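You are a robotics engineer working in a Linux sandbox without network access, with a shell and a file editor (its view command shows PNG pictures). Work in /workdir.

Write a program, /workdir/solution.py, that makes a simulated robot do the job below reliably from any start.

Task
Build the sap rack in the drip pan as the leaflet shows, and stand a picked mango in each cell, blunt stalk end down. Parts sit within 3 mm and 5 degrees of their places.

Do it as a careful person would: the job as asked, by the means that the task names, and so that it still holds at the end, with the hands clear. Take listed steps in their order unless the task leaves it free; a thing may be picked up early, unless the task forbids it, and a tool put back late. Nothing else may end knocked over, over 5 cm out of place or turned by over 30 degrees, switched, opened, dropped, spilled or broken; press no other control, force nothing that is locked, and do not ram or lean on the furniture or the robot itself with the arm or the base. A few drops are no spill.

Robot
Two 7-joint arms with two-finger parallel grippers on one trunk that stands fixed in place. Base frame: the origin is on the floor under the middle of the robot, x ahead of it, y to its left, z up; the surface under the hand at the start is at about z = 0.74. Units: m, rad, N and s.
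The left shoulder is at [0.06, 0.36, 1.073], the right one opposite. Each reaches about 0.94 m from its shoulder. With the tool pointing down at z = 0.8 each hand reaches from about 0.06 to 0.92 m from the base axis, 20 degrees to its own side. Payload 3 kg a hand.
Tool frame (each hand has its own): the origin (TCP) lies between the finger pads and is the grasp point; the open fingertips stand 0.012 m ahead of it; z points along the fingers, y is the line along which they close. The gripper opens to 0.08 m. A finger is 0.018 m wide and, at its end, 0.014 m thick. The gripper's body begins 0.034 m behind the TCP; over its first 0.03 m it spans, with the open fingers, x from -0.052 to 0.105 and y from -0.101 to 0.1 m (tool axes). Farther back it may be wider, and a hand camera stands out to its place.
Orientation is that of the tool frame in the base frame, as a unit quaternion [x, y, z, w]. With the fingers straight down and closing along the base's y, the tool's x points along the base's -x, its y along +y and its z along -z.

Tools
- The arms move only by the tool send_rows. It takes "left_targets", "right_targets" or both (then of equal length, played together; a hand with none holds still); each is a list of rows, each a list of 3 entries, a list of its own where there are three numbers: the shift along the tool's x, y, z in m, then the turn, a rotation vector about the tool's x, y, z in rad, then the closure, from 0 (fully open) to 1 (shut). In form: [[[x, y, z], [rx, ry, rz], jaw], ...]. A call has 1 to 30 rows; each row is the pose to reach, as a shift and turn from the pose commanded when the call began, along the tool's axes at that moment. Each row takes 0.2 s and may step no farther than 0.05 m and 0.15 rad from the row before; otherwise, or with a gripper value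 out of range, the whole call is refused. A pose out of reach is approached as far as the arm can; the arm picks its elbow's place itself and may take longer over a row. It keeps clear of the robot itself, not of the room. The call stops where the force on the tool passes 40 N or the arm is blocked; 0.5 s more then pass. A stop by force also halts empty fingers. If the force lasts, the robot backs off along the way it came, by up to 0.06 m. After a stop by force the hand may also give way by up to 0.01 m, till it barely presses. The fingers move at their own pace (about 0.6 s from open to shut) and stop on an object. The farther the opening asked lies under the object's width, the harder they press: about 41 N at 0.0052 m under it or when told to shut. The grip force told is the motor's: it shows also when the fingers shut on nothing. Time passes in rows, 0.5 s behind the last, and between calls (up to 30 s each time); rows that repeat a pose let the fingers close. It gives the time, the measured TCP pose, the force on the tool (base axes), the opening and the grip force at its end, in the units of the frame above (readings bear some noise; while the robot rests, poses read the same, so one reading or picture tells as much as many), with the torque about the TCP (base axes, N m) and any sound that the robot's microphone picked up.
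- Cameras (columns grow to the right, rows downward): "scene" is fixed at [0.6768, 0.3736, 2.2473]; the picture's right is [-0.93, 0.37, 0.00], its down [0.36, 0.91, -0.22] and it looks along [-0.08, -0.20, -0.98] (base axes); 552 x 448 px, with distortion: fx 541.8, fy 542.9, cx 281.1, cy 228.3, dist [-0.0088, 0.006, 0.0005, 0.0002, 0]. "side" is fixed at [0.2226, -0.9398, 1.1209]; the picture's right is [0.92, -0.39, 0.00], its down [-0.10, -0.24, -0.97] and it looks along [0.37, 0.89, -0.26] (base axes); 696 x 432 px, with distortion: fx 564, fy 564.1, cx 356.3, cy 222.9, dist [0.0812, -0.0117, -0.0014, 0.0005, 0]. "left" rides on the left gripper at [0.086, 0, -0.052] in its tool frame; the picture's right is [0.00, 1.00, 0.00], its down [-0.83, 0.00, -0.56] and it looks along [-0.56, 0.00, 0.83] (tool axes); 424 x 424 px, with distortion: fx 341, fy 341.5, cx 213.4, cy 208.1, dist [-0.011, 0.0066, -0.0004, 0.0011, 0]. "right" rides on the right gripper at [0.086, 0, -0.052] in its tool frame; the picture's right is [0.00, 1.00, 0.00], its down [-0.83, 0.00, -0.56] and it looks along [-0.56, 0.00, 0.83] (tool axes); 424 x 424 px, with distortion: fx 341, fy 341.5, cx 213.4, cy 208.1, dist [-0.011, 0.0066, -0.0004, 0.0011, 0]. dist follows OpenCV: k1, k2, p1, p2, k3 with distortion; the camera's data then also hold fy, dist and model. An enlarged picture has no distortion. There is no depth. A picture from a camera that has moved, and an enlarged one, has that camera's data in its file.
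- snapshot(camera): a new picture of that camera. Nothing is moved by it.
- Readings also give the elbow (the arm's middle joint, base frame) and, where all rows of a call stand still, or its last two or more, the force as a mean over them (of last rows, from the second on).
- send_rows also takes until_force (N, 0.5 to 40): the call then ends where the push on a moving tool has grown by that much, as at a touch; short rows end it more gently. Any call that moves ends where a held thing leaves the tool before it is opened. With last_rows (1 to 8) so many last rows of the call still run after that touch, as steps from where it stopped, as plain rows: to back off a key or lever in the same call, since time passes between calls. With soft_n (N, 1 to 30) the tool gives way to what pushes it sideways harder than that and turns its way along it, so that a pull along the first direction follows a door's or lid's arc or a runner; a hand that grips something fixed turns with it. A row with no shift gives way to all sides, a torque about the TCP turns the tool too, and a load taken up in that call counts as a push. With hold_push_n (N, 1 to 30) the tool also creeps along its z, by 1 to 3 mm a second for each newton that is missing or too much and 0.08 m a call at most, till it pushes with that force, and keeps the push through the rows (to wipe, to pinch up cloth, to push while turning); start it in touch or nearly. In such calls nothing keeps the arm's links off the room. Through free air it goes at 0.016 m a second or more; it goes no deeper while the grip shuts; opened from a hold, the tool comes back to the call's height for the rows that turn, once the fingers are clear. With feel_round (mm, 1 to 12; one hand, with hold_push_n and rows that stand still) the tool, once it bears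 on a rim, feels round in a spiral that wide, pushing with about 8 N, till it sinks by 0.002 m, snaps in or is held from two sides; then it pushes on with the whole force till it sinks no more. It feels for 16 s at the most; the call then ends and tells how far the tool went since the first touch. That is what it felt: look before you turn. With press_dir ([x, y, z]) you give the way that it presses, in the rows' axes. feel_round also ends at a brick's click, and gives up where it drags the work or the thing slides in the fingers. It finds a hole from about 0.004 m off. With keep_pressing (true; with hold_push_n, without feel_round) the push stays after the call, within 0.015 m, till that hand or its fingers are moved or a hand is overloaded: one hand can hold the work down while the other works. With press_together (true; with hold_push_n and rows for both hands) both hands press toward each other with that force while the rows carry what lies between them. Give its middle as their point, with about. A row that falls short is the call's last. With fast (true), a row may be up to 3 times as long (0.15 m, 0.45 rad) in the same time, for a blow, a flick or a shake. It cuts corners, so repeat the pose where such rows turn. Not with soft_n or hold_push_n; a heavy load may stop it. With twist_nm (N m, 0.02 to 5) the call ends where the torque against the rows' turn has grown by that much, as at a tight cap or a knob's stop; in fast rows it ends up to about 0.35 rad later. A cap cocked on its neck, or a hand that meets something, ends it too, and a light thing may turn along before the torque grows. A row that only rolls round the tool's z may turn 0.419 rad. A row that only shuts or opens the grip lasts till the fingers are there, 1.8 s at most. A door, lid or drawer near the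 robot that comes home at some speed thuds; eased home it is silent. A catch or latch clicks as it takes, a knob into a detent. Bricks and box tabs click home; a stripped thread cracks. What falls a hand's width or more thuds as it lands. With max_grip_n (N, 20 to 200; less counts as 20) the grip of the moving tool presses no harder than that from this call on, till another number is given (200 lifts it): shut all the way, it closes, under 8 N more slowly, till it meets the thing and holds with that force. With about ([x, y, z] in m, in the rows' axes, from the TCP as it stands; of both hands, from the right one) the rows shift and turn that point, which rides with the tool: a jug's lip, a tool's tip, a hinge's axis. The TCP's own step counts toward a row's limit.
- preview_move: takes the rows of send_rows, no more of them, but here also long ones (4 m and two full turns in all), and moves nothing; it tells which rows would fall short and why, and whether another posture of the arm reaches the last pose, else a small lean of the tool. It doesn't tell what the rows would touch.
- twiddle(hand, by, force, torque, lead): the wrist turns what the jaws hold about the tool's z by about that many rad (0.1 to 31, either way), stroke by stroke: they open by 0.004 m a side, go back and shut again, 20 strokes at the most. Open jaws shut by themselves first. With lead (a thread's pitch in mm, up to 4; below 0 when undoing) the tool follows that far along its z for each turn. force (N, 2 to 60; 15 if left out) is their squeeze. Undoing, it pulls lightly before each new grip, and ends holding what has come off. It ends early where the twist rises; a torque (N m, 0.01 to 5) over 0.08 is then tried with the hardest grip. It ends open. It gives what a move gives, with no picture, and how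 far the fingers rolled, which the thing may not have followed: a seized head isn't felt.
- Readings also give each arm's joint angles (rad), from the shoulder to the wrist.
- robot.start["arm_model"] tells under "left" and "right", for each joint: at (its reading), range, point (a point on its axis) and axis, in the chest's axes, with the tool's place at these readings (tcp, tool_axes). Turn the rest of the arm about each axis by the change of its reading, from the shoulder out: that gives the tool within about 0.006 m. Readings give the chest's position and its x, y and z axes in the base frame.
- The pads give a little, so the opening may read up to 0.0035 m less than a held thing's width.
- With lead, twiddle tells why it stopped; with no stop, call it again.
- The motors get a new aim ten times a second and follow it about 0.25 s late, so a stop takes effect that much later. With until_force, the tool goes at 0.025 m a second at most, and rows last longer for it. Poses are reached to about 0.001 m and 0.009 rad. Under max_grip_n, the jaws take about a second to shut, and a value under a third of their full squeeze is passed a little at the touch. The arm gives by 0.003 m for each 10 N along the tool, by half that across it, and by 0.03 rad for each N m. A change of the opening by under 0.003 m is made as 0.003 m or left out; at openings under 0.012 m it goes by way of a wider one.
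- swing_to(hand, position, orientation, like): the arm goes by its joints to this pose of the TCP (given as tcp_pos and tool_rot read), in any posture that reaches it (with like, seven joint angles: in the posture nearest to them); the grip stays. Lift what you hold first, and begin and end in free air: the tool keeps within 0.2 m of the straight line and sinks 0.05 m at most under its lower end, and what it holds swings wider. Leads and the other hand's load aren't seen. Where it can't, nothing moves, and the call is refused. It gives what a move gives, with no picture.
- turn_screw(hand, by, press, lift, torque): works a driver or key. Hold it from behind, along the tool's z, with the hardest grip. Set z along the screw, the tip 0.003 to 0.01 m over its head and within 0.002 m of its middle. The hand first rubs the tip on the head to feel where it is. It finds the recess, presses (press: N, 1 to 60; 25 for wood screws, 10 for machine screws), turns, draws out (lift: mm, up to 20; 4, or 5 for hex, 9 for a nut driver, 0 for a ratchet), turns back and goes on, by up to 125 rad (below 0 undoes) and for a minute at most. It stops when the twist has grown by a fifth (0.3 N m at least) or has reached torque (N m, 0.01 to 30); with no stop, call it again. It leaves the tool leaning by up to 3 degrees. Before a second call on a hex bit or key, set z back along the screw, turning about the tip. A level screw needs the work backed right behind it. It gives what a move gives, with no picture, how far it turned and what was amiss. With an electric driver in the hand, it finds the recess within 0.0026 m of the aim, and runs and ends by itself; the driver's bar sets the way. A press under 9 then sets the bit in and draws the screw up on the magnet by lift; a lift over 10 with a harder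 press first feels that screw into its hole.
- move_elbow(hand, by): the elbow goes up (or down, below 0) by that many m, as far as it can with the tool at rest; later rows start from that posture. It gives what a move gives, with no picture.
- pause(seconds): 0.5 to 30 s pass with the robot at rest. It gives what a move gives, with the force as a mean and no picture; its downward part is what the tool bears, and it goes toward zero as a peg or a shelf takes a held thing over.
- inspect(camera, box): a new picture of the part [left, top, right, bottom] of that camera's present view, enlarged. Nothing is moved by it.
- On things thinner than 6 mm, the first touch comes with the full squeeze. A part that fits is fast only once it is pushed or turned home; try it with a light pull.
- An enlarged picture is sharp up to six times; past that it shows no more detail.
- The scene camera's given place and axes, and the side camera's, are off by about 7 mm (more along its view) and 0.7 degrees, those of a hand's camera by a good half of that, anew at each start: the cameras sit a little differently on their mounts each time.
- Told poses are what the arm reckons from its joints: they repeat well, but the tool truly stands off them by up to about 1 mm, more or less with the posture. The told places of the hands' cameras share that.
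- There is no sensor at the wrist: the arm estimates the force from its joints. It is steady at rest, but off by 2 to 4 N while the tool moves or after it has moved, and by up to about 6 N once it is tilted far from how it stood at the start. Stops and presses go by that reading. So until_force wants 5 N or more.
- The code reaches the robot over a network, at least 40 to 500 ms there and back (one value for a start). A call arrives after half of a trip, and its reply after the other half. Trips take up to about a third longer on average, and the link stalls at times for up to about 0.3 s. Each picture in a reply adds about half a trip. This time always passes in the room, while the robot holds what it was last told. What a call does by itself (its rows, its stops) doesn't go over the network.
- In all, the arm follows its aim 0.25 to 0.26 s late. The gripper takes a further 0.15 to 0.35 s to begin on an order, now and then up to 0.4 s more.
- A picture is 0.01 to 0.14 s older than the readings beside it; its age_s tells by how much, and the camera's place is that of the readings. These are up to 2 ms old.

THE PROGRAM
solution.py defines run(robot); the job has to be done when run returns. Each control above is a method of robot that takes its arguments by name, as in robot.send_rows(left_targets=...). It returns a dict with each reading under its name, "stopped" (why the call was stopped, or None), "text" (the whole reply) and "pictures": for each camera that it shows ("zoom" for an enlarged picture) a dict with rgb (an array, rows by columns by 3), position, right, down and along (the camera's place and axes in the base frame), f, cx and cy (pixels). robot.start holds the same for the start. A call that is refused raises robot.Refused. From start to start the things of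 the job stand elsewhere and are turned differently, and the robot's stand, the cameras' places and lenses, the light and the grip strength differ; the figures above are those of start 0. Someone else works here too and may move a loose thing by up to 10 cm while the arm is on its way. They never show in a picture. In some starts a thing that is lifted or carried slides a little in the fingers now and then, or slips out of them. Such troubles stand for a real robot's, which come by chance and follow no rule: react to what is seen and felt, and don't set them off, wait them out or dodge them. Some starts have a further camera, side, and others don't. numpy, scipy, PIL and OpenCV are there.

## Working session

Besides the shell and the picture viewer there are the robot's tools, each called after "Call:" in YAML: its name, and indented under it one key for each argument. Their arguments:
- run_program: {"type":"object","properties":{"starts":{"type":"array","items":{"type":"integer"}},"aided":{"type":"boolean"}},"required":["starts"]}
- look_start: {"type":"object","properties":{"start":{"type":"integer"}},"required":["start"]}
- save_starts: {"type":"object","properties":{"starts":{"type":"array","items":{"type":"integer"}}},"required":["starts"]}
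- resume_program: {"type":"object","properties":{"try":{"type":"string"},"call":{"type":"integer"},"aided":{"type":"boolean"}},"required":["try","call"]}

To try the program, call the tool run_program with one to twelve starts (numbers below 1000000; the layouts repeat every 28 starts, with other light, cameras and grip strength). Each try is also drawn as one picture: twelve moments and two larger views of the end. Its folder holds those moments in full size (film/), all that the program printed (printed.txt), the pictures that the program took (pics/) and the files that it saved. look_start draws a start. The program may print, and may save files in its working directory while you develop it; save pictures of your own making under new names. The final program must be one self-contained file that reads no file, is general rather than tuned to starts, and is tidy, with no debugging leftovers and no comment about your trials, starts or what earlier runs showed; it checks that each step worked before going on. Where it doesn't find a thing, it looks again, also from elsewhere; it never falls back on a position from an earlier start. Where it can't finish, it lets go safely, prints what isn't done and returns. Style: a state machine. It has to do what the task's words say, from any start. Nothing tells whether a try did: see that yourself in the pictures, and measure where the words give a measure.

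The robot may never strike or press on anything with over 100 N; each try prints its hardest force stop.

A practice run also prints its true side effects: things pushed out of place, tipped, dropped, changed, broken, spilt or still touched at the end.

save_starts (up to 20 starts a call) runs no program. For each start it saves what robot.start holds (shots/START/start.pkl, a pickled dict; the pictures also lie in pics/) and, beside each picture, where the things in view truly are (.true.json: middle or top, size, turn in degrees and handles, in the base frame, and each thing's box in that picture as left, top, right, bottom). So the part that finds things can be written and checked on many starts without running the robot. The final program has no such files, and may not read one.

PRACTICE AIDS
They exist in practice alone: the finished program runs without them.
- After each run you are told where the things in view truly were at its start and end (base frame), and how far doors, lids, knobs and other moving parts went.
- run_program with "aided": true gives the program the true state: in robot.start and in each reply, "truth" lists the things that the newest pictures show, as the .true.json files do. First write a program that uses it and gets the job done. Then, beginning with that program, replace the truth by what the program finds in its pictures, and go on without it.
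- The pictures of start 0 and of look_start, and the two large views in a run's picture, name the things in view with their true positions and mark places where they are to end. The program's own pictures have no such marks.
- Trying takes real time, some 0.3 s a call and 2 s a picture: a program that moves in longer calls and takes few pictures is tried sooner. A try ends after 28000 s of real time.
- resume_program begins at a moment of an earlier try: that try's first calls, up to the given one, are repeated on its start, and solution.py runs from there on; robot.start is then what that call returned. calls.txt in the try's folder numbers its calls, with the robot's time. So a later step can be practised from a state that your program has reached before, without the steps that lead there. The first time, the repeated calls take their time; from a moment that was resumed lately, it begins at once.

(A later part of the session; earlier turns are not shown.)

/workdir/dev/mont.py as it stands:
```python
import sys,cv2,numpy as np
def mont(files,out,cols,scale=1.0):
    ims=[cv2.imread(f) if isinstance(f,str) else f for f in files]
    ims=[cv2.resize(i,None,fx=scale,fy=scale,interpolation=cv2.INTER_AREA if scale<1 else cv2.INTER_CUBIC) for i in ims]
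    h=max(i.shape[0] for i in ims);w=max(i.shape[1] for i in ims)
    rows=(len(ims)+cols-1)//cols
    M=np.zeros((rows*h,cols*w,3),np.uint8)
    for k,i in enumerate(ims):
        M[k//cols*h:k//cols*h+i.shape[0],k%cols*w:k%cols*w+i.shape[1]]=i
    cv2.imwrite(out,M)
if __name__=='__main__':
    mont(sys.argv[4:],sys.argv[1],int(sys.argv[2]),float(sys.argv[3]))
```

View /workdir/dev/m.png

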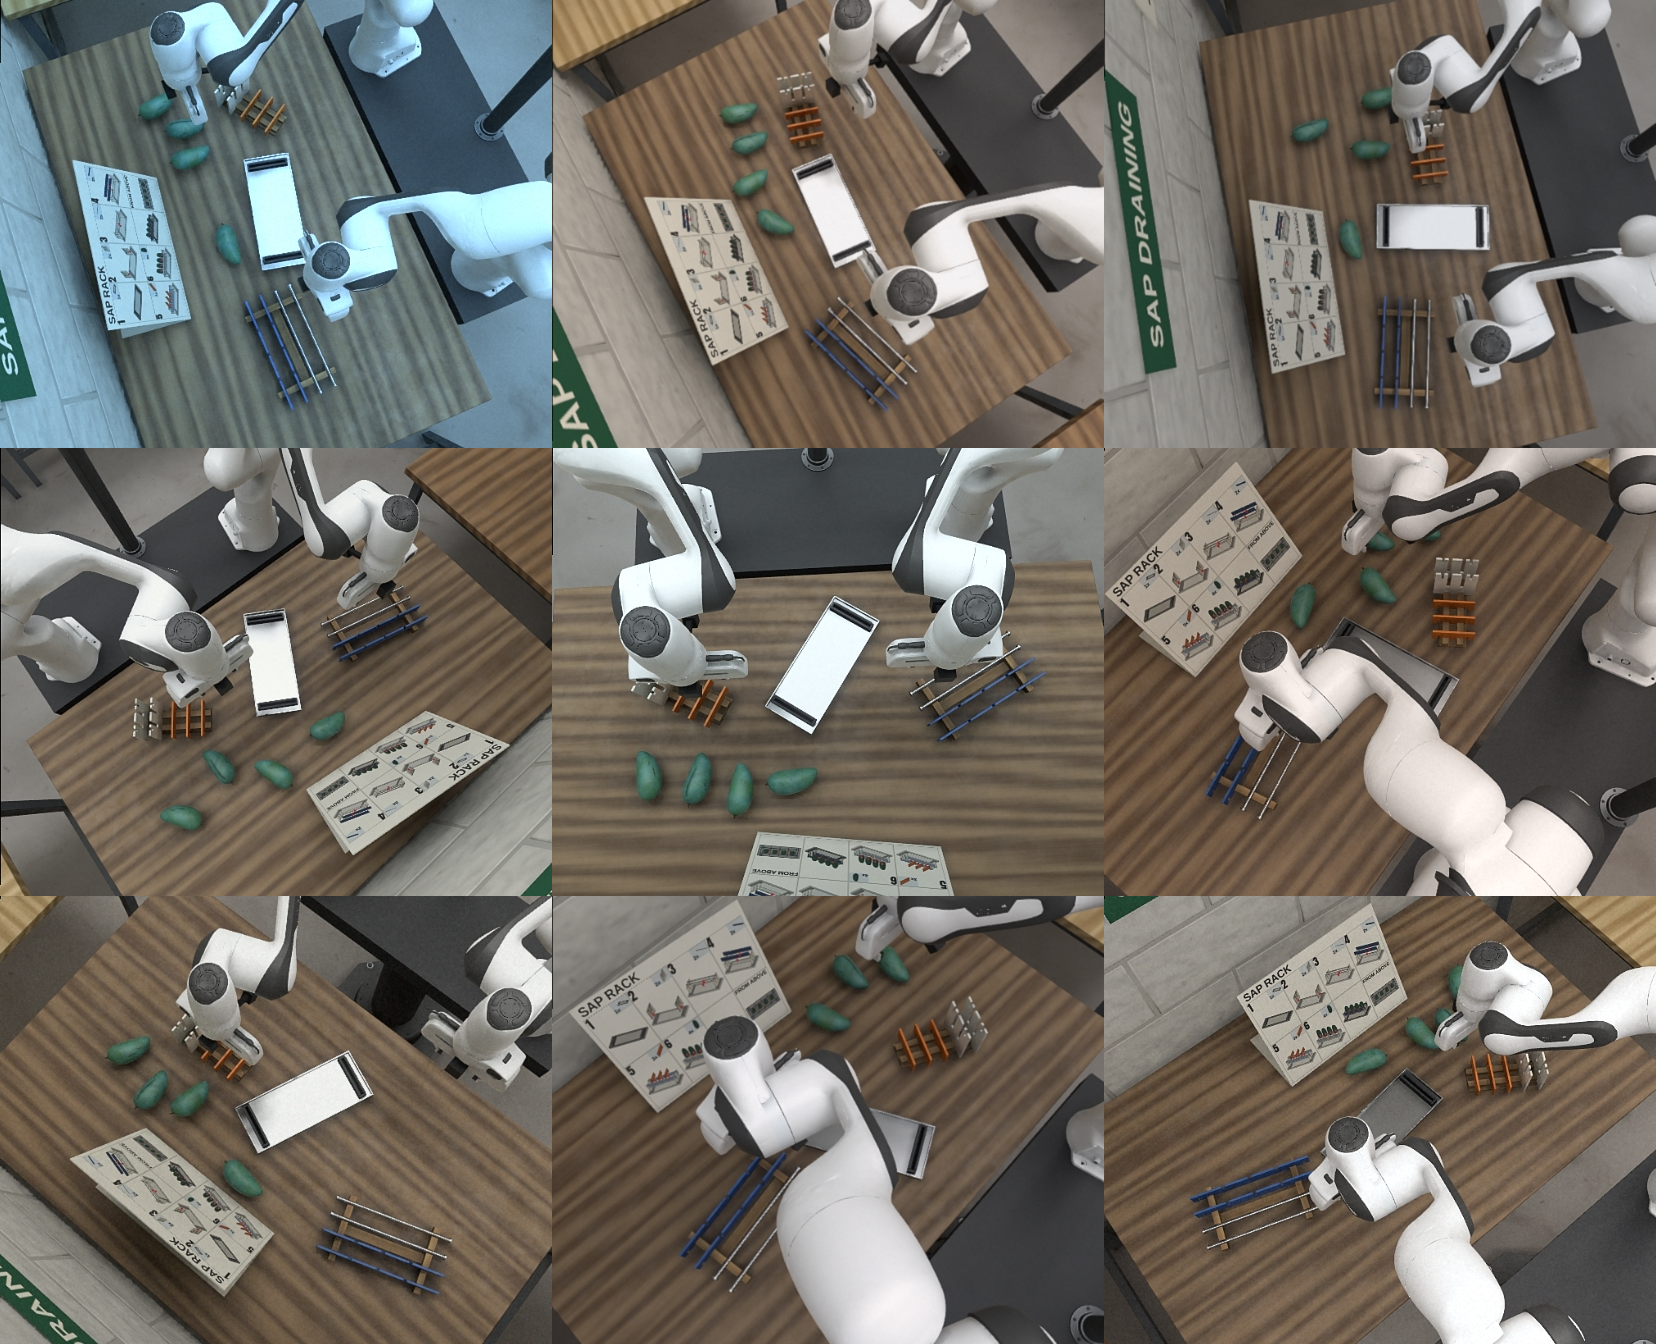

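```bash
cd /workdir; python3 -c "
import json,pickle
for s in range(20):
    T={}
    for c in ('scene','side','left','right'):
        try: t=json.load(open(f'shots/{s}/pics/000_{c}.true.json'))['things']
        except Exception as e: continue
        for x in t: T[(x['name'],tuple(x['centre']))]=x
    d=pickle.load(open(f'shots/{s}/start.pkl','rb'))
    print('---',s,list(d['pictures']),d['left_tcp_pos'],d['right_tcp_pos'],d['left_tool_rot'],d['right_tool_rot'],d['chest position'], d['pictures']['left']['rgb'].shape,d['pictures']['left']['f'],d['pictures']['scene']['rgb'].shape,d['pictures']['scene']['f'])
    print('   ',' | '.join('%s %s %s'%(x['name'][-5:],x['centre'][:2],x['yaw']) for x in T.values() if x['name'] in('drip pan','rail rest','plate stand','leaflet','picked mango')), sorted({(x['name'],tuple(x['size'])) for x in T.values()}) if s==0 else len({(x['name'],tuple(x['size'])) for x in T.values()}))
"
```

```text
--- 0 ['scene', 'right', 'left', 'side'] [0.5172, 0.2552, 0.9776] [0.6406, -0.2794, 1.0246] [0.0, 1.0, 0.0, 0.0] [0.0, 1.0, 0.0, 0.0] [0.0, -0.0, 1.0732] (424, 424, 3) 341.0 (448, 552, 3) 541.8
    p pan [0.527, 0.002] 78.0 | mango [0.695, -0.232] 1.0 | mango [0.677, -0.324] -5.0 | mango [0.732, -0.422] 17.0 | mango [0.688, 0.05] -91.0 |  rest [0.629, 0.364] -88.0 | stand [0.476, -0.318] -55.0 [('bearer rod', (0.293, 0.014, 0.014)), ('cell divider', (0.104, 0.005, 0.036)), ('drip pan', (0.33, 0.132, 0.026)), ('end plate', (0.104, 0.005, 0.095)), ('picked mango', (0.118, 0.056, 0.05)), ('plate stand', (0.21, 0.07, 0.02)), ('rail rest', (0.232, 0.164, 0.022)), ('side rail', (0.304, 0.005, 0.036))]
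--- 1 ['scene', 'right', 'left', 'side'] [0.6455, 0.2228, 1.0404] [0.4476, -0.2527, 0.9921] [0.0, 1.0, 0.0, 0.0] [0.0, 1.0, 0.0, 0.0] [0.0, -0.0, 1.0732] (424, 424, 3) 341.0 (448, 552, 3) 386.5
    p pan [0.602, -0.063] -98.0 | mango [0.77, -0.259] 3.0 | mango [0.711, -0.374] -5.0 | mango [0.691, -0.48] -13.0 | mango [0.773, -0.112] -59.0 | stand [0.527, -0.376] -109.0 |  rest [0.749, 0.329] -74.0 8
--- 2 ['scene', 'right', 'left', 'side'] [0.5171, 0.4164, 1.0139] [0.5235, -0.1459, 0.9897] [0.0, 1.0, 0.0, 0.0] [0.0, 1.0, 0.0, 0.0] [-0.0002, -0.0001, 1.073] (424, 424, 3) 341.0 (448, 552, 3) 510.8
    p pan [0.496, 0.099] -13.0 | mango [0.622, -0.168] -9.0 | mango [0.785, -0.269] 12.0 | mango [0.558, -0.325] 10.0 | mango [0.74, 0.088] -86.0 | stand [0.461, -0.133] -95.0 |  rest [0.658, 0.43] -105.0 8
--- 3 ['scene', 'right', 'left', 'side'] [0.5308, 0.3655, 0.9996] [0.4808, -0.0667, 1.0117] [0.0, 1.0, 0.0, -0.001] [0.0, 1.0, 0.0, 0.0] [0.0, 0.0001, 1.073] (424, 424, 3) 341.0 (448, 552, 3) 384.7
    p pan [0.449, 0.108] 149.0 | mango [0.712, -0.093] 20.0 | mango [0.599, -0.199] 4.0 | mango [0.643, -0.36] 39.0 | mango [0.713, 0.109] -99.0 |  rest [0.555, 0.428] -103.0 | stand [0.417, -0.226] -126.0 8
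--- 4 ['scene', 'right', 'left', 'side'] [0.4919, 0.2059, 0.9955] [0.4936, -0.2536, 0.9888] [0.0, 1.0, 0.0, 0.0] [0.0, 1.0, 0.0, 0.0] [0.0001, 0.0, 1.073] (424, 424, 3) 341.0 (448, 552, 3) 484.4
    p pan [0.422, -0.014] 146.0 | mango [0.712, -0.219] -8.0 | mango [0.683, -0.317] -15.0 | mango [0.667, -0.435] 11.0 | mango [0.7, -0.098] -81.0 | stand [0.479, -0.348] -118.0 |  rest [0.5, 0.35] -62.0 8
--- 5 ['scene', 'right', 'left', 'side'] [0.4791, 0.3121, 1.037] [0.6128, -0.1256, 0.9842] [0.0, 1.0, 0.0, 0.0] [0.0, 1.0, 0.0, 0.0] [-0.0001, 0.0001, 1.0729] (424, 424, 3) 341.0 (448, 552, 3) 600.6
    p pan [0.454, 0.05] -174.0 | mango [0.605, -0.111] -13.0 | mango [0.701, -0.221] 8.0 | mango [0.622, -0.321] 5.0 | mango [0.725, 0.044] -64.0 |  rest [0.557, 0.374] -78.0 | stand [0.42, -0.186] -56.0 8
--- 6 ['scene', 'right', 'left', 'side'] [0.4266, 0.2891, 1.0523] [0.6816, -0.1375, 0.9971] [-0.001, 1.0, 0.0, 0.0] [-0.001, 1.0, -0.001, 0.001] [-0.0001, -0.0001, 1.0729] (424, 424, 3) 341.0 (448, 552, 3) 600.6
    p pan [0.63, 0.054] 157.0 | mango [0.808, -0.169] -8.0 | mango [0.853, -0.261] 4.0 | mango [0.811, -0.378] -24.0 | mango [0.885, 0.062] -94.0 | stand [0.662, -0.216] -89.0 | aflet [1.031, -0.005] -90.0 8
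--- 7 ['scene', 'right', 'left', 'side'] [0.5619, 0.1968, 1.017] [0.6455, -0.2513, 1.0239] [0.0, 1.0, 0.0, 0.0] [0.0, 1.0, 0.0, 0.0] [0.0, 0.0001, 1.0729] (424, 424, 3) 341.0 (448, 552, 3) 484.3
    p pan [0.468, 0.022] -153.0 | mango [0.73, -0.141] 20.0 | mango [0.783, -0.28] -4.0 | mango [0.721, -0.377] -13.0 | mango [0.717, 0.092] -72.0 |  rest [0.508, 0.33] -82.0 | stand [0.488, -0.285] -118.0 8
--- 8 ['scene', 'right', 'left', 'side'] [0.5215, 0.2874, 0.9914] [0.6358, -0.1345, 1.0023] [0.0, 1.0, 0.0, 0.0] [0.0, 1.0, 0.0, 0.0] [-0.0002, -0.0002, 1.0731] (424, 424, 3) 341.0 (448, 552, 3) 600.6
    p pan [0.66, 0.108] -82.0 | mango [0.795, -0.14] 6.0 | mango [0.766, -0.218] 0.0 | mango [0.854, -0.326] -32.0 | mango [0.83, 0.033] -109.0 | stand [0.565, -0.24] -122.0 |  rest [0.689, 0.479] -108.0 8
--- 9 ['scene', 'right', 'left', 'side'] [0.5919, 0.3461, 0.9944] [0.5948, -0.1351, 1.0743] [0.001, 1.0, -0.001, 0.0] [0.0, 1.0, 0.0, 0.0] [0.0001, -0.0, 1.0728] (424, 424, 3) 341.0 (448, 552, 3) 501.8
    p pan [0.521, 0.115] 129.0 | mango [0.852, -0.102] -3.0 | mango [0.819, -0.206] -8.0 | mango [0.829, -0.333] 17.0 | mango [0.859, 0.09] -68.0 |  rest [0.791, 0.353] -85.0 | stand [0.577, -0.227] -91.0 8
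--- 10 ['scene', 'right', 'left', 'side'] [0.5477, 0.2227, 1.0466] [0.5911, -0.3185, 0.9867] [0.001, 1.0, 0.0, 0.001] [0.002, 1.0, 0.0, 0.001] [-0.0001, 0.0, 1.073] (424, 424, 3) 341.0 (448, 552, 3) 456.1
    p pan [0.51, 0.015] -38.0 | mango [0.714, -0.228] 16.0 | mango [0.717, -0.325] 1.0 | mango [0.699, -0.465] 23.0 | mango [0.758, -0.02] -52.0 | stand [0.534, -0.331] -78.0 |  rest [0.684, 0.349] -72.0 8
--- 11 ['scene', 'right', 'left', 'side'] [0.4521, 0.3791, 0.9899] [0.6546, -0.1227, 1.0799] [0.0, 1.0, 0.0, 0.001] [0.0, 1.0, 0.0, 0.0] [-0.0001, -0.0, 1.0731] (424, 424, 3) 341.0 (448, 552, 3) 438.3
    p pan [0.467, 0.12] 162.0 | mango [0.643, -0.076] 3.0 | mango [0.713, -0.182] 26.0 | mango [0.584, -0.357] -13.0 | mango [0.732, 0.159] -108.0 |  rest [0.601, 0.454] -112.0 | stand [0.476, -0.167] -86.0 8
--- 12 ['scene', 'right', 'left', 'side'] [0.5925, 0.2615, 0.994] [0.5673, -0.1314, 1.0048] [-0.001, 1.0, 0.0, 0.001] [0.0, 1.0, 0.0, -0.001] [0.0001, -0.0, 1.073] (424, 424, 3) 341.0 (448, 552, 3) 587.8
    p pan [0.593, 0.043] -97.0 | mango [0.774, -0.174] -6.0 | mango [0.79, -0.283] 2.0 | mango [0.706, -0.41] -8.0 | mango [0.754, -0.047] -67.0 |  rest [0.57, 0.44] -100.0 | stand [0.526, -0.296] -59.0 8
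--- 13 ['scene', 'right', 'left', 'side'] [0.6453, 0.2225, 1.0839] [0.64, -0.2357, 1.0288] [0.0, 1.0, 0.0, 0.0] [0.0, 1.0, 0.0, 0.0] [-0.0002, 0.0001, 1.0731] (424, 424, 3) 341.0 (448, 552, 3) 466.8
    p pan [0.493, 0.007] 164.0 | mango [0.611, -0.188] -13.0 | mango [0.608, -0.316] 4.0 | mango [0.701, -0.423] 26.0 | mango [0.733, -0.041] -94.0 |  rest [0.62, 0.289] -94.0 | stand [0.422, -0.246] -66.0 8
--- 14 ['scene', 'right', 'left', 'side'] [0.5594, 0.4079, 1.0641] [0.5009, -0.1121, 1.0158] [0.0, 1.0, 0.0, 0.0] [0.0, 1.0, 0.0, 0.0] [0.0001, 0.0, 1.073] (424, 424, 3) 341.0 (448, 552, 3) 495.3
    p pan [0.405, 0.096] -140.0 | mango [0.767, -0.119] 5.0 | mango [0.753, -0.211] 5.0 | mango [0.784, -0.3] -2.0 | mango [0.735, 0.138] -120.0 | stand [0.503, -0.216] -88.0 |  rest [0.518, 0.452] -99.0 8
--- 15 ['scene', 'right', 'left', 'side'] [0.4591, 0.2403, 1.0739] [0.6167, -0.252, 1.0183] [0.0, 1.0, 0.0, 0.0] [0.0, 1.0, 0.0, 0.0] [0.0, -0.0001, 1.073] (424, 424, 3) 341.0 (448, 552, 3) 600.6
    p pan [0.57, 0.044] 156.0 | mango [0.8, -0.192] -29.0 | mango [0.82, -0.305] 0.0 | mango [0.883, -0.413] 25.0 | mango [0.831, 0.019] -80.0 | stand [0.6, -0.259] -65.0 7
--- 16 ['scene', 'right', 'left', 'side'] [0.5619, 0.2855, 0.9954] [0.6139, -0.2033, 1.0596] [0.0, 1.0, 0.0, 0.001] [0.0, 1.0, 0.0, 0.0] [-0.0001, -0.0001, 1.073] (424, 424, 3) 341.0 (448, 552, 3) 459.3
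    p pan [0.545, 0.026] -81.0 | mango [0.731, -0.149] -15.0 | mango [0.724, -0.274] -8.0 | mango [0.806, -0.386] -31.0 | mango [0.727, -0.004] -92.0 |  rest [0.704, 0.358] -97.0 | stand [0.563, -0.307] -97.0 8
--- 17 ['scene', 'right', 'left', 'side'] [0.4547, 0.3373, 1.0655] [0.4822, -0.0548, 0.9797] [0.0, 1.0, 0.0, 0.0] [0.0, 1.0, 0.0, 0.0] [-0.0, -0.0001, 1.0729] (424, 424, 3) 341.0 (448, 552, 3) 600.6
    p pan [0.539, 0.119] -167.0 | mango [0.643, -0.125] 2.0 | mango [0.818, -0.127] 0.0 | mango [0.7, -0.276] 31.0 | mango [0.774, -0.005] -93.0 | stand [0.471, -0.14] -70.0 |  rest [0.669, 0.458] -110.0 8
--- 18 ['scene', 'right', 'left', 'side'] [0.5948, 0.2858, 1.065] [0.4917, -0.1713, 0.9883] [0.0, 1.0, 0.0, 0.0] [0.0, 1.0, 0.0, 0.0] [-0.0001, -0.0, 1.073] (424, 424, 3) 341.0 (448, 552, 3) 495.4
    p pan [0.552, 0.065] -47.0 | mango [0.705, -0.177] 3.0 | mango [0.661, -0.27] -14.0 | mango [0.828, -0.341] 31.0 | mango [0.764, 0.119] -83.0 | stand [0.473, -0.278] -107.0 |  rest [0.562, 0.421] -76.0 8
--- 19 ['scene', 'right', 'left', 'side'] [0.6012, 0.3498, 1.0457] [0.6275, -0.1751, 1.0034] [0.0, 1.0, 0.0, -0.001] [0.001, 1.0, 0.0, 0.0] [0.0001, 0.0001, 1.073] (424, 424, 3) 341.0 (448, 552, 3) 458.5
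    p pan [0.609, 0.08] -100.0 | mango [0.788, -0.101] -20.0 | mango [0.814, -0.193] 0.0 | mango [0.933, -0.298] 34.0 | mango [0.758, 0.144] -89.0 | stand [0.64, -0.252] -92.0 |  rest [0.757, 0.415] -99.0 8
```

```bash
cd /workdir; cat > solution.py <<'E'
import numpy as np
from scipy.spatial.transform import Rotation as Rot
def cam_pose(eye, target, up=(0,0,1)):
    a=np.array(target,float)-eye; a/=np.linalg.norm(a)
    r=np.cross(a,up); r/=np.linalg.norm(r); d=np.cross(a,r)
    C=np.array([[0,1,0],[-0.827,0,-0.562],[-0.562,0,0.827]]).T
    R=np.array([r,d,a]).T@np.linalg.inv(C)
    R=Rot.from_matrix(R)
    return np.array(eye)-R.apply([0.086,0,-0.052]),R
def run(robot):
    s=robot.start
    r=robot.inspect(camera='side',box=[420,120,620,320])
    print({k:v for k,v in r['pictures']['zoom'].items() if k!='rgb'}, r['pictures']['zoom']['rgb'].shape)
    print(r['text'])
    robot.inspect(camera='side',box=[330,285,450,420])
    robot.inspect(camera='side',box=[250,240,370,340])
    p,R=cam_pose(np.array([0.55,0.03,1.08]),[0.89,0.0,0.87])
    r=robot.swing_to(hand='left',position=list(p),orientation=list(R.as_quat()))
    print(r['text'])
    r=robot.snapshot(camera='left')
    print(r['text'])
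    for y in (100,210):
        for x in (0,100,200,300):
            robot.inspect(camera='left',box=[x,y,x+124,y+124])
E
```

```text
(no output)
```

Call:
run_program:
  starts: [0]
  aided: true

```text
start 0: the program ran to its end; ended at 8 s after 13 calls; force stops 0; side effects: none; picture: runs/002_start0/film.png
truly, at the start (base frame, m): drip pan middle [0.527, 0.002, 0.753], turned 78.0 degrees; end plate middle [0.5, -0.352, 0.795], turned 35.0 degrees; end plate middle [0.524, -0.387, 0.795], turned 35.0 degrees; cell divider middle [0.428, -0.249, 0.766], turned 35.0 degrees; cell divider middle [0.452, -0.283, 0.766], turned 35.0 degrees; cell divider middle [0.476, -0.318, 0.766], turned 35.0 degrees; bearer rod middle [0.566, 0.362, 0.761], turned -88.0 degrees; side rail middle [0.65, 0.365, 0.766], turned -88.0 degrees; bearer rod middle [0.608, 0.363, 0.761], turned -88.0 degrees; side rail middle [0.692, 0.367, 0.766], turned -88.0 degrees; picked mango middle [0.695, -0.232, 0.763], turned 1.0 degrees; picked mango middle [0.677, -0.324, 0.763], turned -5.0 degrees; picked mango middle [0.732, -0.422, 0.763], turned 17.0 degrees; picked mango middle [0.688, 0.05, 0.763], turned -91.0 degrees; rail rest middle [0.629, 0.364, 0.751], turned -88.0 degrees; plate stand middle [0.476, -0.318, 0.75], turned -55.0 degrees
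truly, at the end (base frame, m): drip pan middle [0.527, 0.002, 0.753], turned 78.0 degrees; end plate middle [0.5, -0.352, 0.795], turned 35.0 degrees; end plate middle [0.524, -0.387, 0.795], turned 35.0 degrees; cell divider middle [0.428, -0.249, 0.766], turned 35.0 degrees; cell divider middle [0.452, -0.283, 0.766], turned 35.0 degrees; cell divider middle [0.476, -0.318, 0.766], turned 35.0 degrees; bearer rod middle [0.566, 0.362, 0.761], turned -88.0 degrees; side rail middle [0.65, 0.365, 0.766], turned -88.0 degrees; bearer rod middle [0.608, 0.363, 0.761], turned -88.0 degrees; side rail middle [0.692, 0.367, 0.766], turned -88.0 degrees; picked mango middle [0.695, -0.232, 0.763], turned 1.0 degrees; picked mango middle [0.677, -0.324, 0.763], turned -5.0 degrees; picked mango middle [0.732, -0.422, 0.763], turned 17.0 degrees; picked mango middle [0.688, 0.05, 0.763], turned -91.0 degrees; plate stand middle [0.476, -0.318, 0.75], turned -55.0 degrees; leaflet middle [0.928, -0.02, 0.873], turned -96.0 degrees
{'position': array([ 0.2226, -0.9398,  1.1209]), 'right': array([ 0.9218, -0.3876,  0.    ]), 'down': array([-0.1008, -0.2397, -0.9656]), 'along': array([ 0.3743,  0.8901, -0.26  ]), 'f': 1229.5, 'cx': -3.8, 'cy': 223.1, 'age_s': 0.038} (434, 696, 3)
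2.18 times; it has an f, cx and cy of its own
time: 5.0
left_tcp_pos: [0.6053, 0.0254, 0.9963]
left_tool_rot: [0.69, -0.03, 0.723, 0.032]
left_force: [1.0, 4.7, 3.7]
left_wrist_torque: [0.23, 0.53, -0.28]
left_gripper_width: 0.08
left_grip_force: 0.1
left_joint angles: [1.19, 0.337, -0.494, 2.274, -2.405, 1.08, -0.244]
left_elbow: [0.1599, 0.214, 1.347]
right_tcp_pos: [0.6405, -0.2793, 1.0245]
right_tool_rot: [0.0, 1.0, 0.0, 0.0]
right_force: [-0.5, -0.7, -0.7]
right_wrist_torque: [0.13, -0.11, 0.0]
right_gripper_width: 0.08
right_grip_force: 0.0
right_joint angles: [0.091, 0.159, 0.049, 1.991, -0.009, 0.993, 0.145]
right_elbow: [0.1901, -0.3439, 1.3719]
chest position: [0.0, -0.0, 1.0732]
chest axes: [[1.0, 0.0, 0.0], [0.0, 1.0, 0.0], [0.0, 0.0, 1.0]]
taken
```

```bash
cd /workdir; ls runs/002_start0 runs/002_start0/pics; cat runs/002_start0/calls.txt; cd runs/002_start0/pics; python3 ../../../dev/mont.py /workdir/dev/m.png 2 1 $(ls *.png | grep -v 000_ | head -4);  python3 ../../../dev/mont.py /workdir/dev/m2.png 4 1 $(ls *.png | tail -8)
```

```text
runs/002_start0:
calls.txt
film
film.png
pics
printed.txt
solution.py

runs/002_start0/pics:
000_left.json
000_left.png
000_right.json
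000_right.png
000_scene.json
000_scene.png
000_side.json
000_side.png
001_zoom.json
001_zoom.png
002_zoom.json
002_zoom.png
003_zoom.json
003_zoom.png
006_left.json
006_left.png
007_zoom.json
007_zoom.png
008_zoom.json
008_zoom.png
009_zoom.json
009_zoom.png
010_zoom.json
010_zoom.png
011_zoom.json
011_zoom.png
012_zoom.json
012_zoom.png
013_zoom.json
013_zoom.png
014_zoom.json
014_zoom.png
1 0.1 s inspect
2 0.5 s inspect
3 0.8 s inspect
4 5.0 s swing_to
5 5.2 s snapshot
6 5.6 s inspect
7 5.9 s inspect
8 6.2 s inspect
9 6.5 s inspect
10 6.8 s inspect
11 7.1 s inspect
12 7.4 s inspect
13 7.8 s inspect
```

View /workdir/dev/m.png

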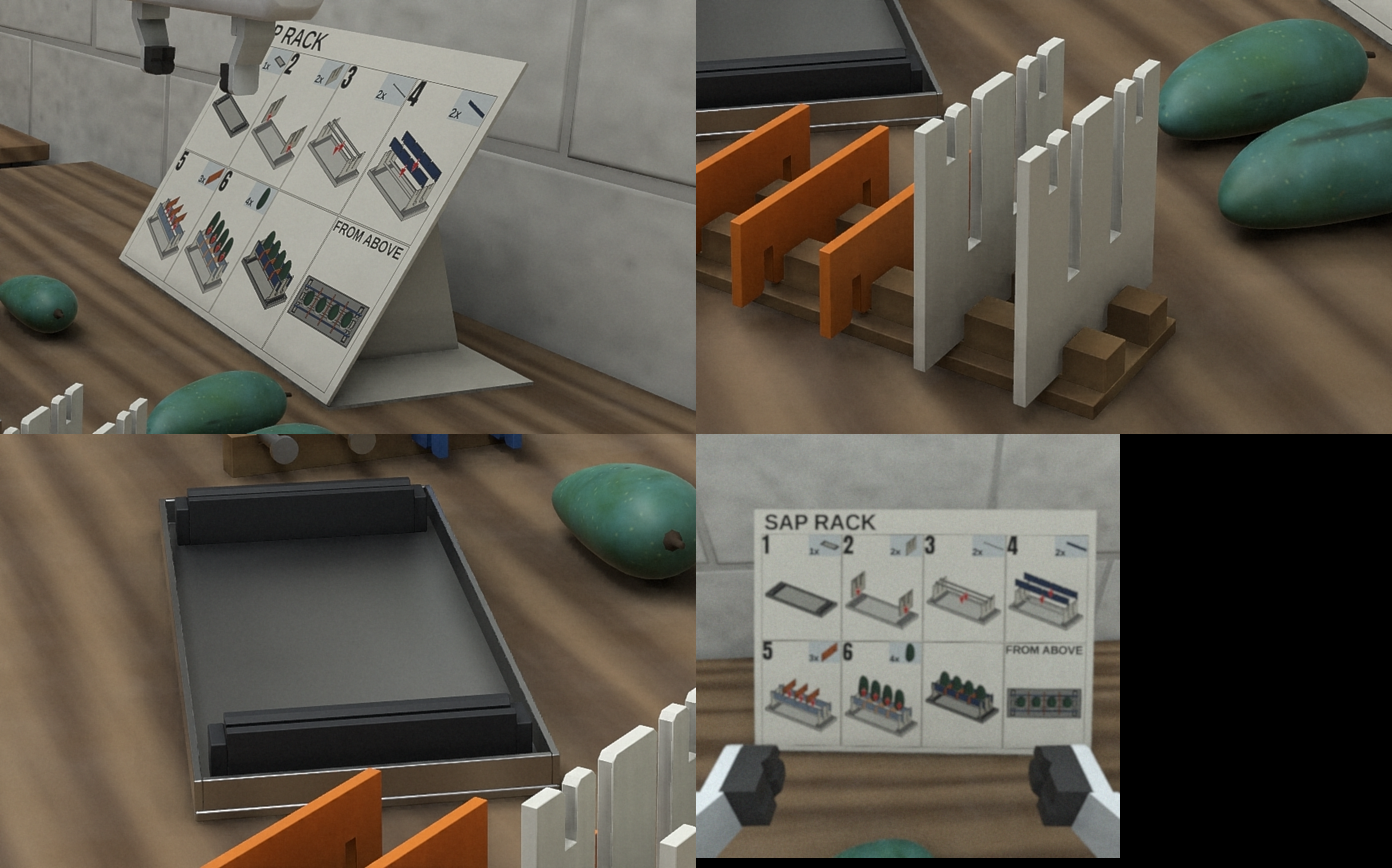

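View /workdir/dev/m2.png

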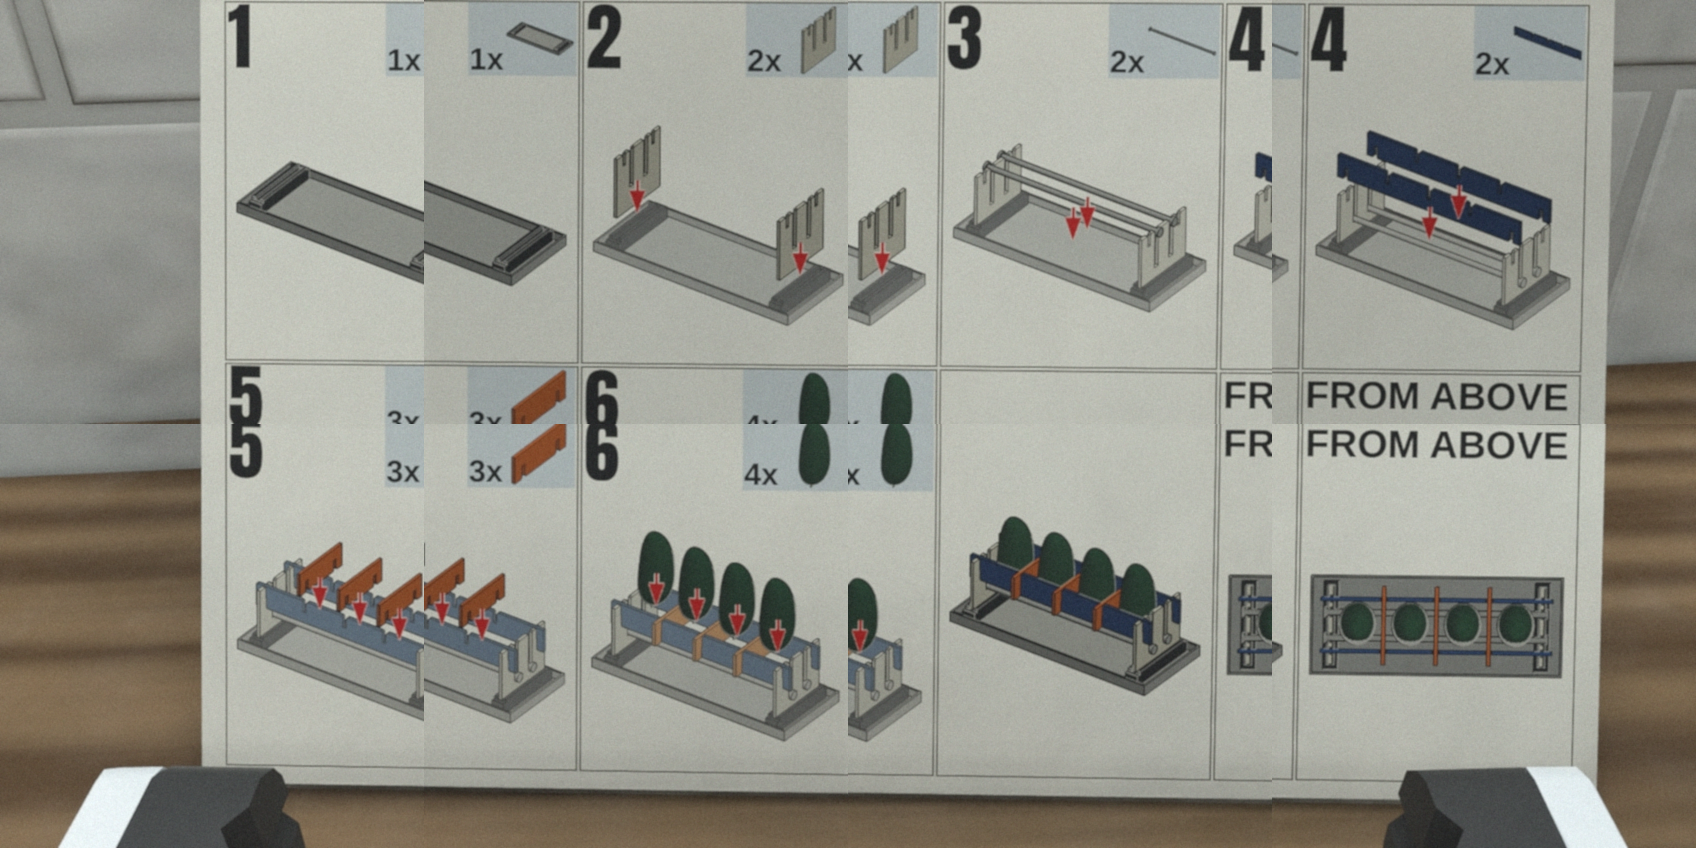

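View /workdir/runs/002_start0/film.png

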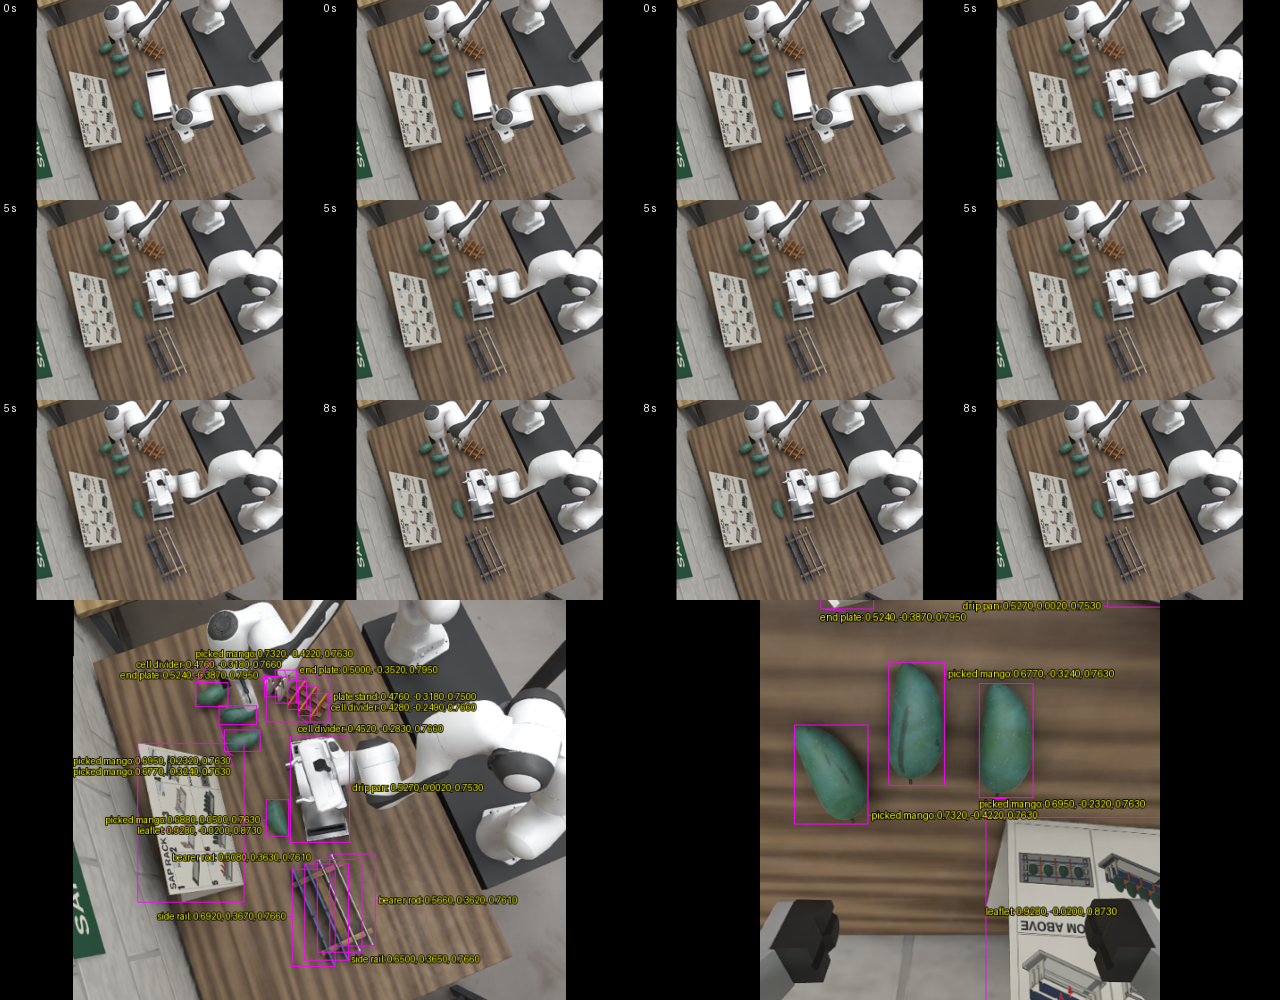

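```bash
cd /workdir; python3 -c "
import pickle,numpy as np
from scipy.spatial.transform import Rotation as Rot
np.set_printoptions(precision=4,suppress=True,linewidth=200)
for s in range(8):
    d=pickle.load(open(f'shots/{s}/start.pkl','rb'))
    for h in ('left','right'):
        p=d['pictures'][h]; m=d['arm_model'][h]
        R=np.array(m['tool_axes']).T
        print(s,h,R.T@(p['position']-d[h+'_tcp_pos']),R.T@p['right'],R.T@p['along'],p['f'],p['cx'],p['cy'],p['dist'], np.array(m['tcp'])+d['chest position']-d[h+'_tcp_pos'])
"
cat > dev/core0.py <<'E'
import numpy as np, pickle, time
from scipy.spatial.transform import Rotation as Rot
def pose(R,p):
    T=np.eye(4); T[:3,:3]=R; T[:3,3]=p; return T
def inv(T): return pose(T[:3,:3].T,-T[:3,:3].T@T[:3,3])
def rv(v): return Rot.from_rotvec(v).as_matrix()
def Rz(a): return rv([0,0,a])
MOUNT=pose(Rot.from_matrix(np.array([[0,1,0],[-0.827,0,-0.562],[-0.562,0,0.827]]).T).as_matrix(),[0.086,0,-0.052])
DOWN=np.diag([-1.,1,-1])
def cam_pose(eye, target, up=(0,0,1)):
    eye=np.array(eye,float)
    a=np.array(target,float)-eye; a/=np.linalg.norm(a)
    r=np.cross(a,up); r/=np.linalg.norm(r); d=np.cross(a,r)
    return pose(np.array([r,d,a]).T,eye)@inv(MOUNT)
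class Bot:
    def __init__(s,robot):
        s.r=robot; s.last=robot.start; s.jaw={'left':0,'right':0}; s.log=[]
    def call(s,name,**k):
        t=time.time()
        r=getattr(s.r,name)(**k)
        if 'left_tcp_pos' in r: s.last=r
        s.log.append((name,k,r))
        return r
    def T(s,h): return pose(Rot.from_quat(s.last[h+'_tool_rot']).as_matrix(),s.last[h+'_tcp_pos'])
    def swing(s,h,T,**k):
        try: return s.call('swing_to',hand=h,position=[float(x) for x in T[:3,3]],orientation=[float(x) for x in Rot.from_matrix(T[:3,:3]).as_quat()],**k)
        except s.r.Refused as e: print('refused',e); return None
    def move(s,h,T,jaw=None,step=0.03,rstep=0.12,extra=0,**k):
        if jaw is not None: s.jaw[h]=jaw
        D=inv(s.T(h))@T; v=D[:3,3]; w=Rot.from_matrix(D[:3,:3]).as_rotvec()
        n=int(max(1,np.ceil(np.linalg.norm(v)/step),np.ceil(np.linalg.norm(w)/rstep)))
        rows=[[list(map(float,v*i/n)),list(map(float,w*i/n)),s.jaw[h]] for i in range(1,n+1)]
        rows+=[rows[-1]]*extra
        return s.call('send_rows',**{h+'_targets':rows},**k)
    def zoom(s,h,P,factor):
        C=inv(s.T(h)@MOUNT); q=C[:3,:3]@P+C[:3,3]
        u=213.4+341*q[0]/q[2]; v=208.1+341*q[1]/q[2]; w=212/factor
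        u=np.clip(u,w,424-w); v=np.clip(v,w,424-w)
        return s.call('inspect',camera=h,box=[int(u-w),int(v-w),int(u+w),int(v+w)])
    def save(s,name='log.pkl'): pickle.dump((s.r.start,s.log),open(name,'wb'))
E
cat dev/core0.py - > solution.py <<'E'
def run(robot):
    b=Bot(robot)
    print(robot.start.get('truth'))
    t=time.time()
    r=b.move('left',pose(DOWN,[0.52,0.3,1.0])); print(time.time()-t,list(r),list(r['pictures']),r['text'])
    # end plate from the side
    c=np.array([0.524,-0.387,0.795]); n=np.array([np.sin(np.radians(35)),-np.cos(np.radians(35)),0])
    b.swing('right',cam_pose(c+n*0.2+[0,0,0.12],c)); b.call('snapshot',camera='right')
    b.zoom('right',c,2); b.zoom('right',c+[0,0,0.035]+0.025*np.array([0.82,0.57,0]),5)
    b.swing('right',pose(DOWN,[0.55,-0.3,1.05]))
    c=np.array([0.428,-0.249,0.766])
    b.swing('right',cam_pose(c-n*0.17+[0,0,0.17],c)); b.call('snapshot',camera='right')
    b.zoom('right',c,2.2);  b.zoom('right',c-[0,0,0.008]+0.034*np.array([0.82,0.57,0]),6)
    b.swing('right',pose(DOWN,[0.55,-0.3,1.05]))
    # rails and rods
    c=np.array([0.65,0.365,0.766])
    b.swing('left',cam_pose(c+[-0.2,0,0.2],c)); b.call('snapshot',camera='left')
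    b.zoom('left',c+[0,-0.12,0],3.5);b.zoom('left',c+[0,0,0],3.5);b.zoom('left',c+[-0.06,-0.12,0],3.5)
    # pan
    c=np.array([0.527,0.002,0.753]); a=np.array([np.cos(np.radians(78)),np.sin(np.radians(78)),0])
    e=c+a*0.137
    b.swing('left',cam_pose(e+[0,0,0.25],e,up=(0.978,-0.208,0))); b.call('snapshot',camera='left')
    b.zoom('left',e,2); b.zoom('left',e+np.array([0.978,-0.208,0])*0.045,6)
    b.save()
E
```

```text
0 left [ 0.0875  0.0007 -0.0522] [0.0001 1.     0.0036] [-0.562  -0.0029  0.8272] 341.0 213.4 208.1 [-0.011   0.0066 -0.0004  0.0011  0.    ] [-0.0001  0.0001 -0.    ]
0 right [ 0.0868 -0.0007 -0.0516] [0.0003 1.     0.0037] [-0.5619 -0.0029  0.8272] 341.0 213.4 208.1 [-0.011   0.0066 -0.0004  0.0011  0.    ] [-0.0001  0.0001  0.0001]
1 left [ 0.085  -0.0012 -0.0526] [0.0001 1.     0.    ] [-0.5624  0.0001  0.827 ] 341.0 213.4 208.1 [-0.011   0.0066 -0.0004  0.0011  0.    ] [0.     0.     0.0001]
1 right [ 0.0864  0.0006 -0.0517] [ 0.0002  1.     -0.    ] [-0.5622  0.0002  0.827 ] 341.0 213.4 208.1 [-0.011   0.0066 -0.0004  0.0011  0.    ] [-0.0001  0.      0.0004]
2 left [ 0.0872 -0.0011 -0.0525] [-0.0004  1.     -0.0007] [-0.5611  0.0004  0.8278] 341.0 213.4 208.1 [-0.011   0.0066 -0.0004  0.0011  0.    ] [-0.0004  0.      0.    ]
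2 right [ 0.0857 -0.0001 -0.0519] [-0.0006  1.     -0.0007] [-0.5613  0.0003  0.8276] 341.0 213.4 208.1 [-0.011   0.0066 -0.0004  0.0011  0.    ] [-0.0002  0.0001 -0.    ]
3 left [ 0.0868  0.0013 -0.0526] [-0.0007  1.      0.0001] [-0.5612 -0.0005  0.8277] 341.0 213.4 208.1 [-0.011   0.0066 -0.0004  0.0011  0.    ] [-0.0001  0.0002  0.0001]
3 right [ 0.0871 -0.0002 -0.0517] [-0.0004  1.      0.0002] [-0.5612 -0.0005  0.8276] 341.0 213.4 208.1 [-0.011   0.0066 -0.0004  0.0011  0.    ] [0.     0.0002 0.    ]
4 left [ 0.0868 -0.0015 -0.0526] [-0.0006  1.     -0.    ] [-0.5621 -0.0003  0.827 ] 341.0 213.4 208.1 [-0.011   0.0066 -0.0004  0.0011  0.    ] [ 0.0002  0.0001 -0.    ]
4 right [ 0.0855 -0.0002 -0.0517] [-0.0006  1.      0.0002] [-0.562  -0.0005  0.8272] 341.0 213.4 208.1 [-0.011   0.0066 -0.0004  0.0011  0.    ] [ 0.0001 -0.0001 -0.    ]
5 left [ 0.0857  0.0011 -0.0524] [-0.0015  1.     -0.0004] [-0.5616 -0.0005  0.8274] 341.0 213.4 208.1 [-0.011   0.0066 -0.0004  0.0011  0.    ] [ 0.      0.0003 -0.0002]
5 right [ 0.0869  0.     -0.0519] [-0.0016  1.     -0.0002] [-0.5615 -0.0008  0.8274] 341.0 213.4 208.1 [-0.011   0.0066 -0.0004  0.0011  0.    ] [-0.0001  0.0001  0.0001]
6 left [ 0.0862 -0.0014 -0.0523] [-0.0004  1.      0.0008] [-0.5616 -0.0008  0.8273] 341.0 213.4 208.1 [-0.011   0.0066 -0.0004  0.0011  0.    ] [-0.0001  0.     -0.0002]
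6 right [ 0.0859  0.0003 -0.0517] [-0.0005  1.      0.001 ] [-0.5618 -0.0011  0.8273] 341.0 213.4 208.1 [-0.011   0.0066 -0.0004  0.0011  0.    ] [-0.0002  0.0001 -0.0003]
7 left [ 0.0862 -0.0011 -0.0525] [-0.0008  1.     -0.001 ] [-0.5622  0.0004  0.8269] 341.0 213.4 208.1 [-0.011   0.0066 -0.0004  0.0011  0.    ] [-0.0003  0.0003  0.    ]
7 right [ 0.0858  0.0007 -0.0518] [-0.0008  1.     -0.001 ] [-0.5621  0.0004  0.827 ] 341.0 213.4 208.1 [-0.011   0.0066 -0.0004  0.0011  0.    ] [0.0002 0.0004 0.    ]
```

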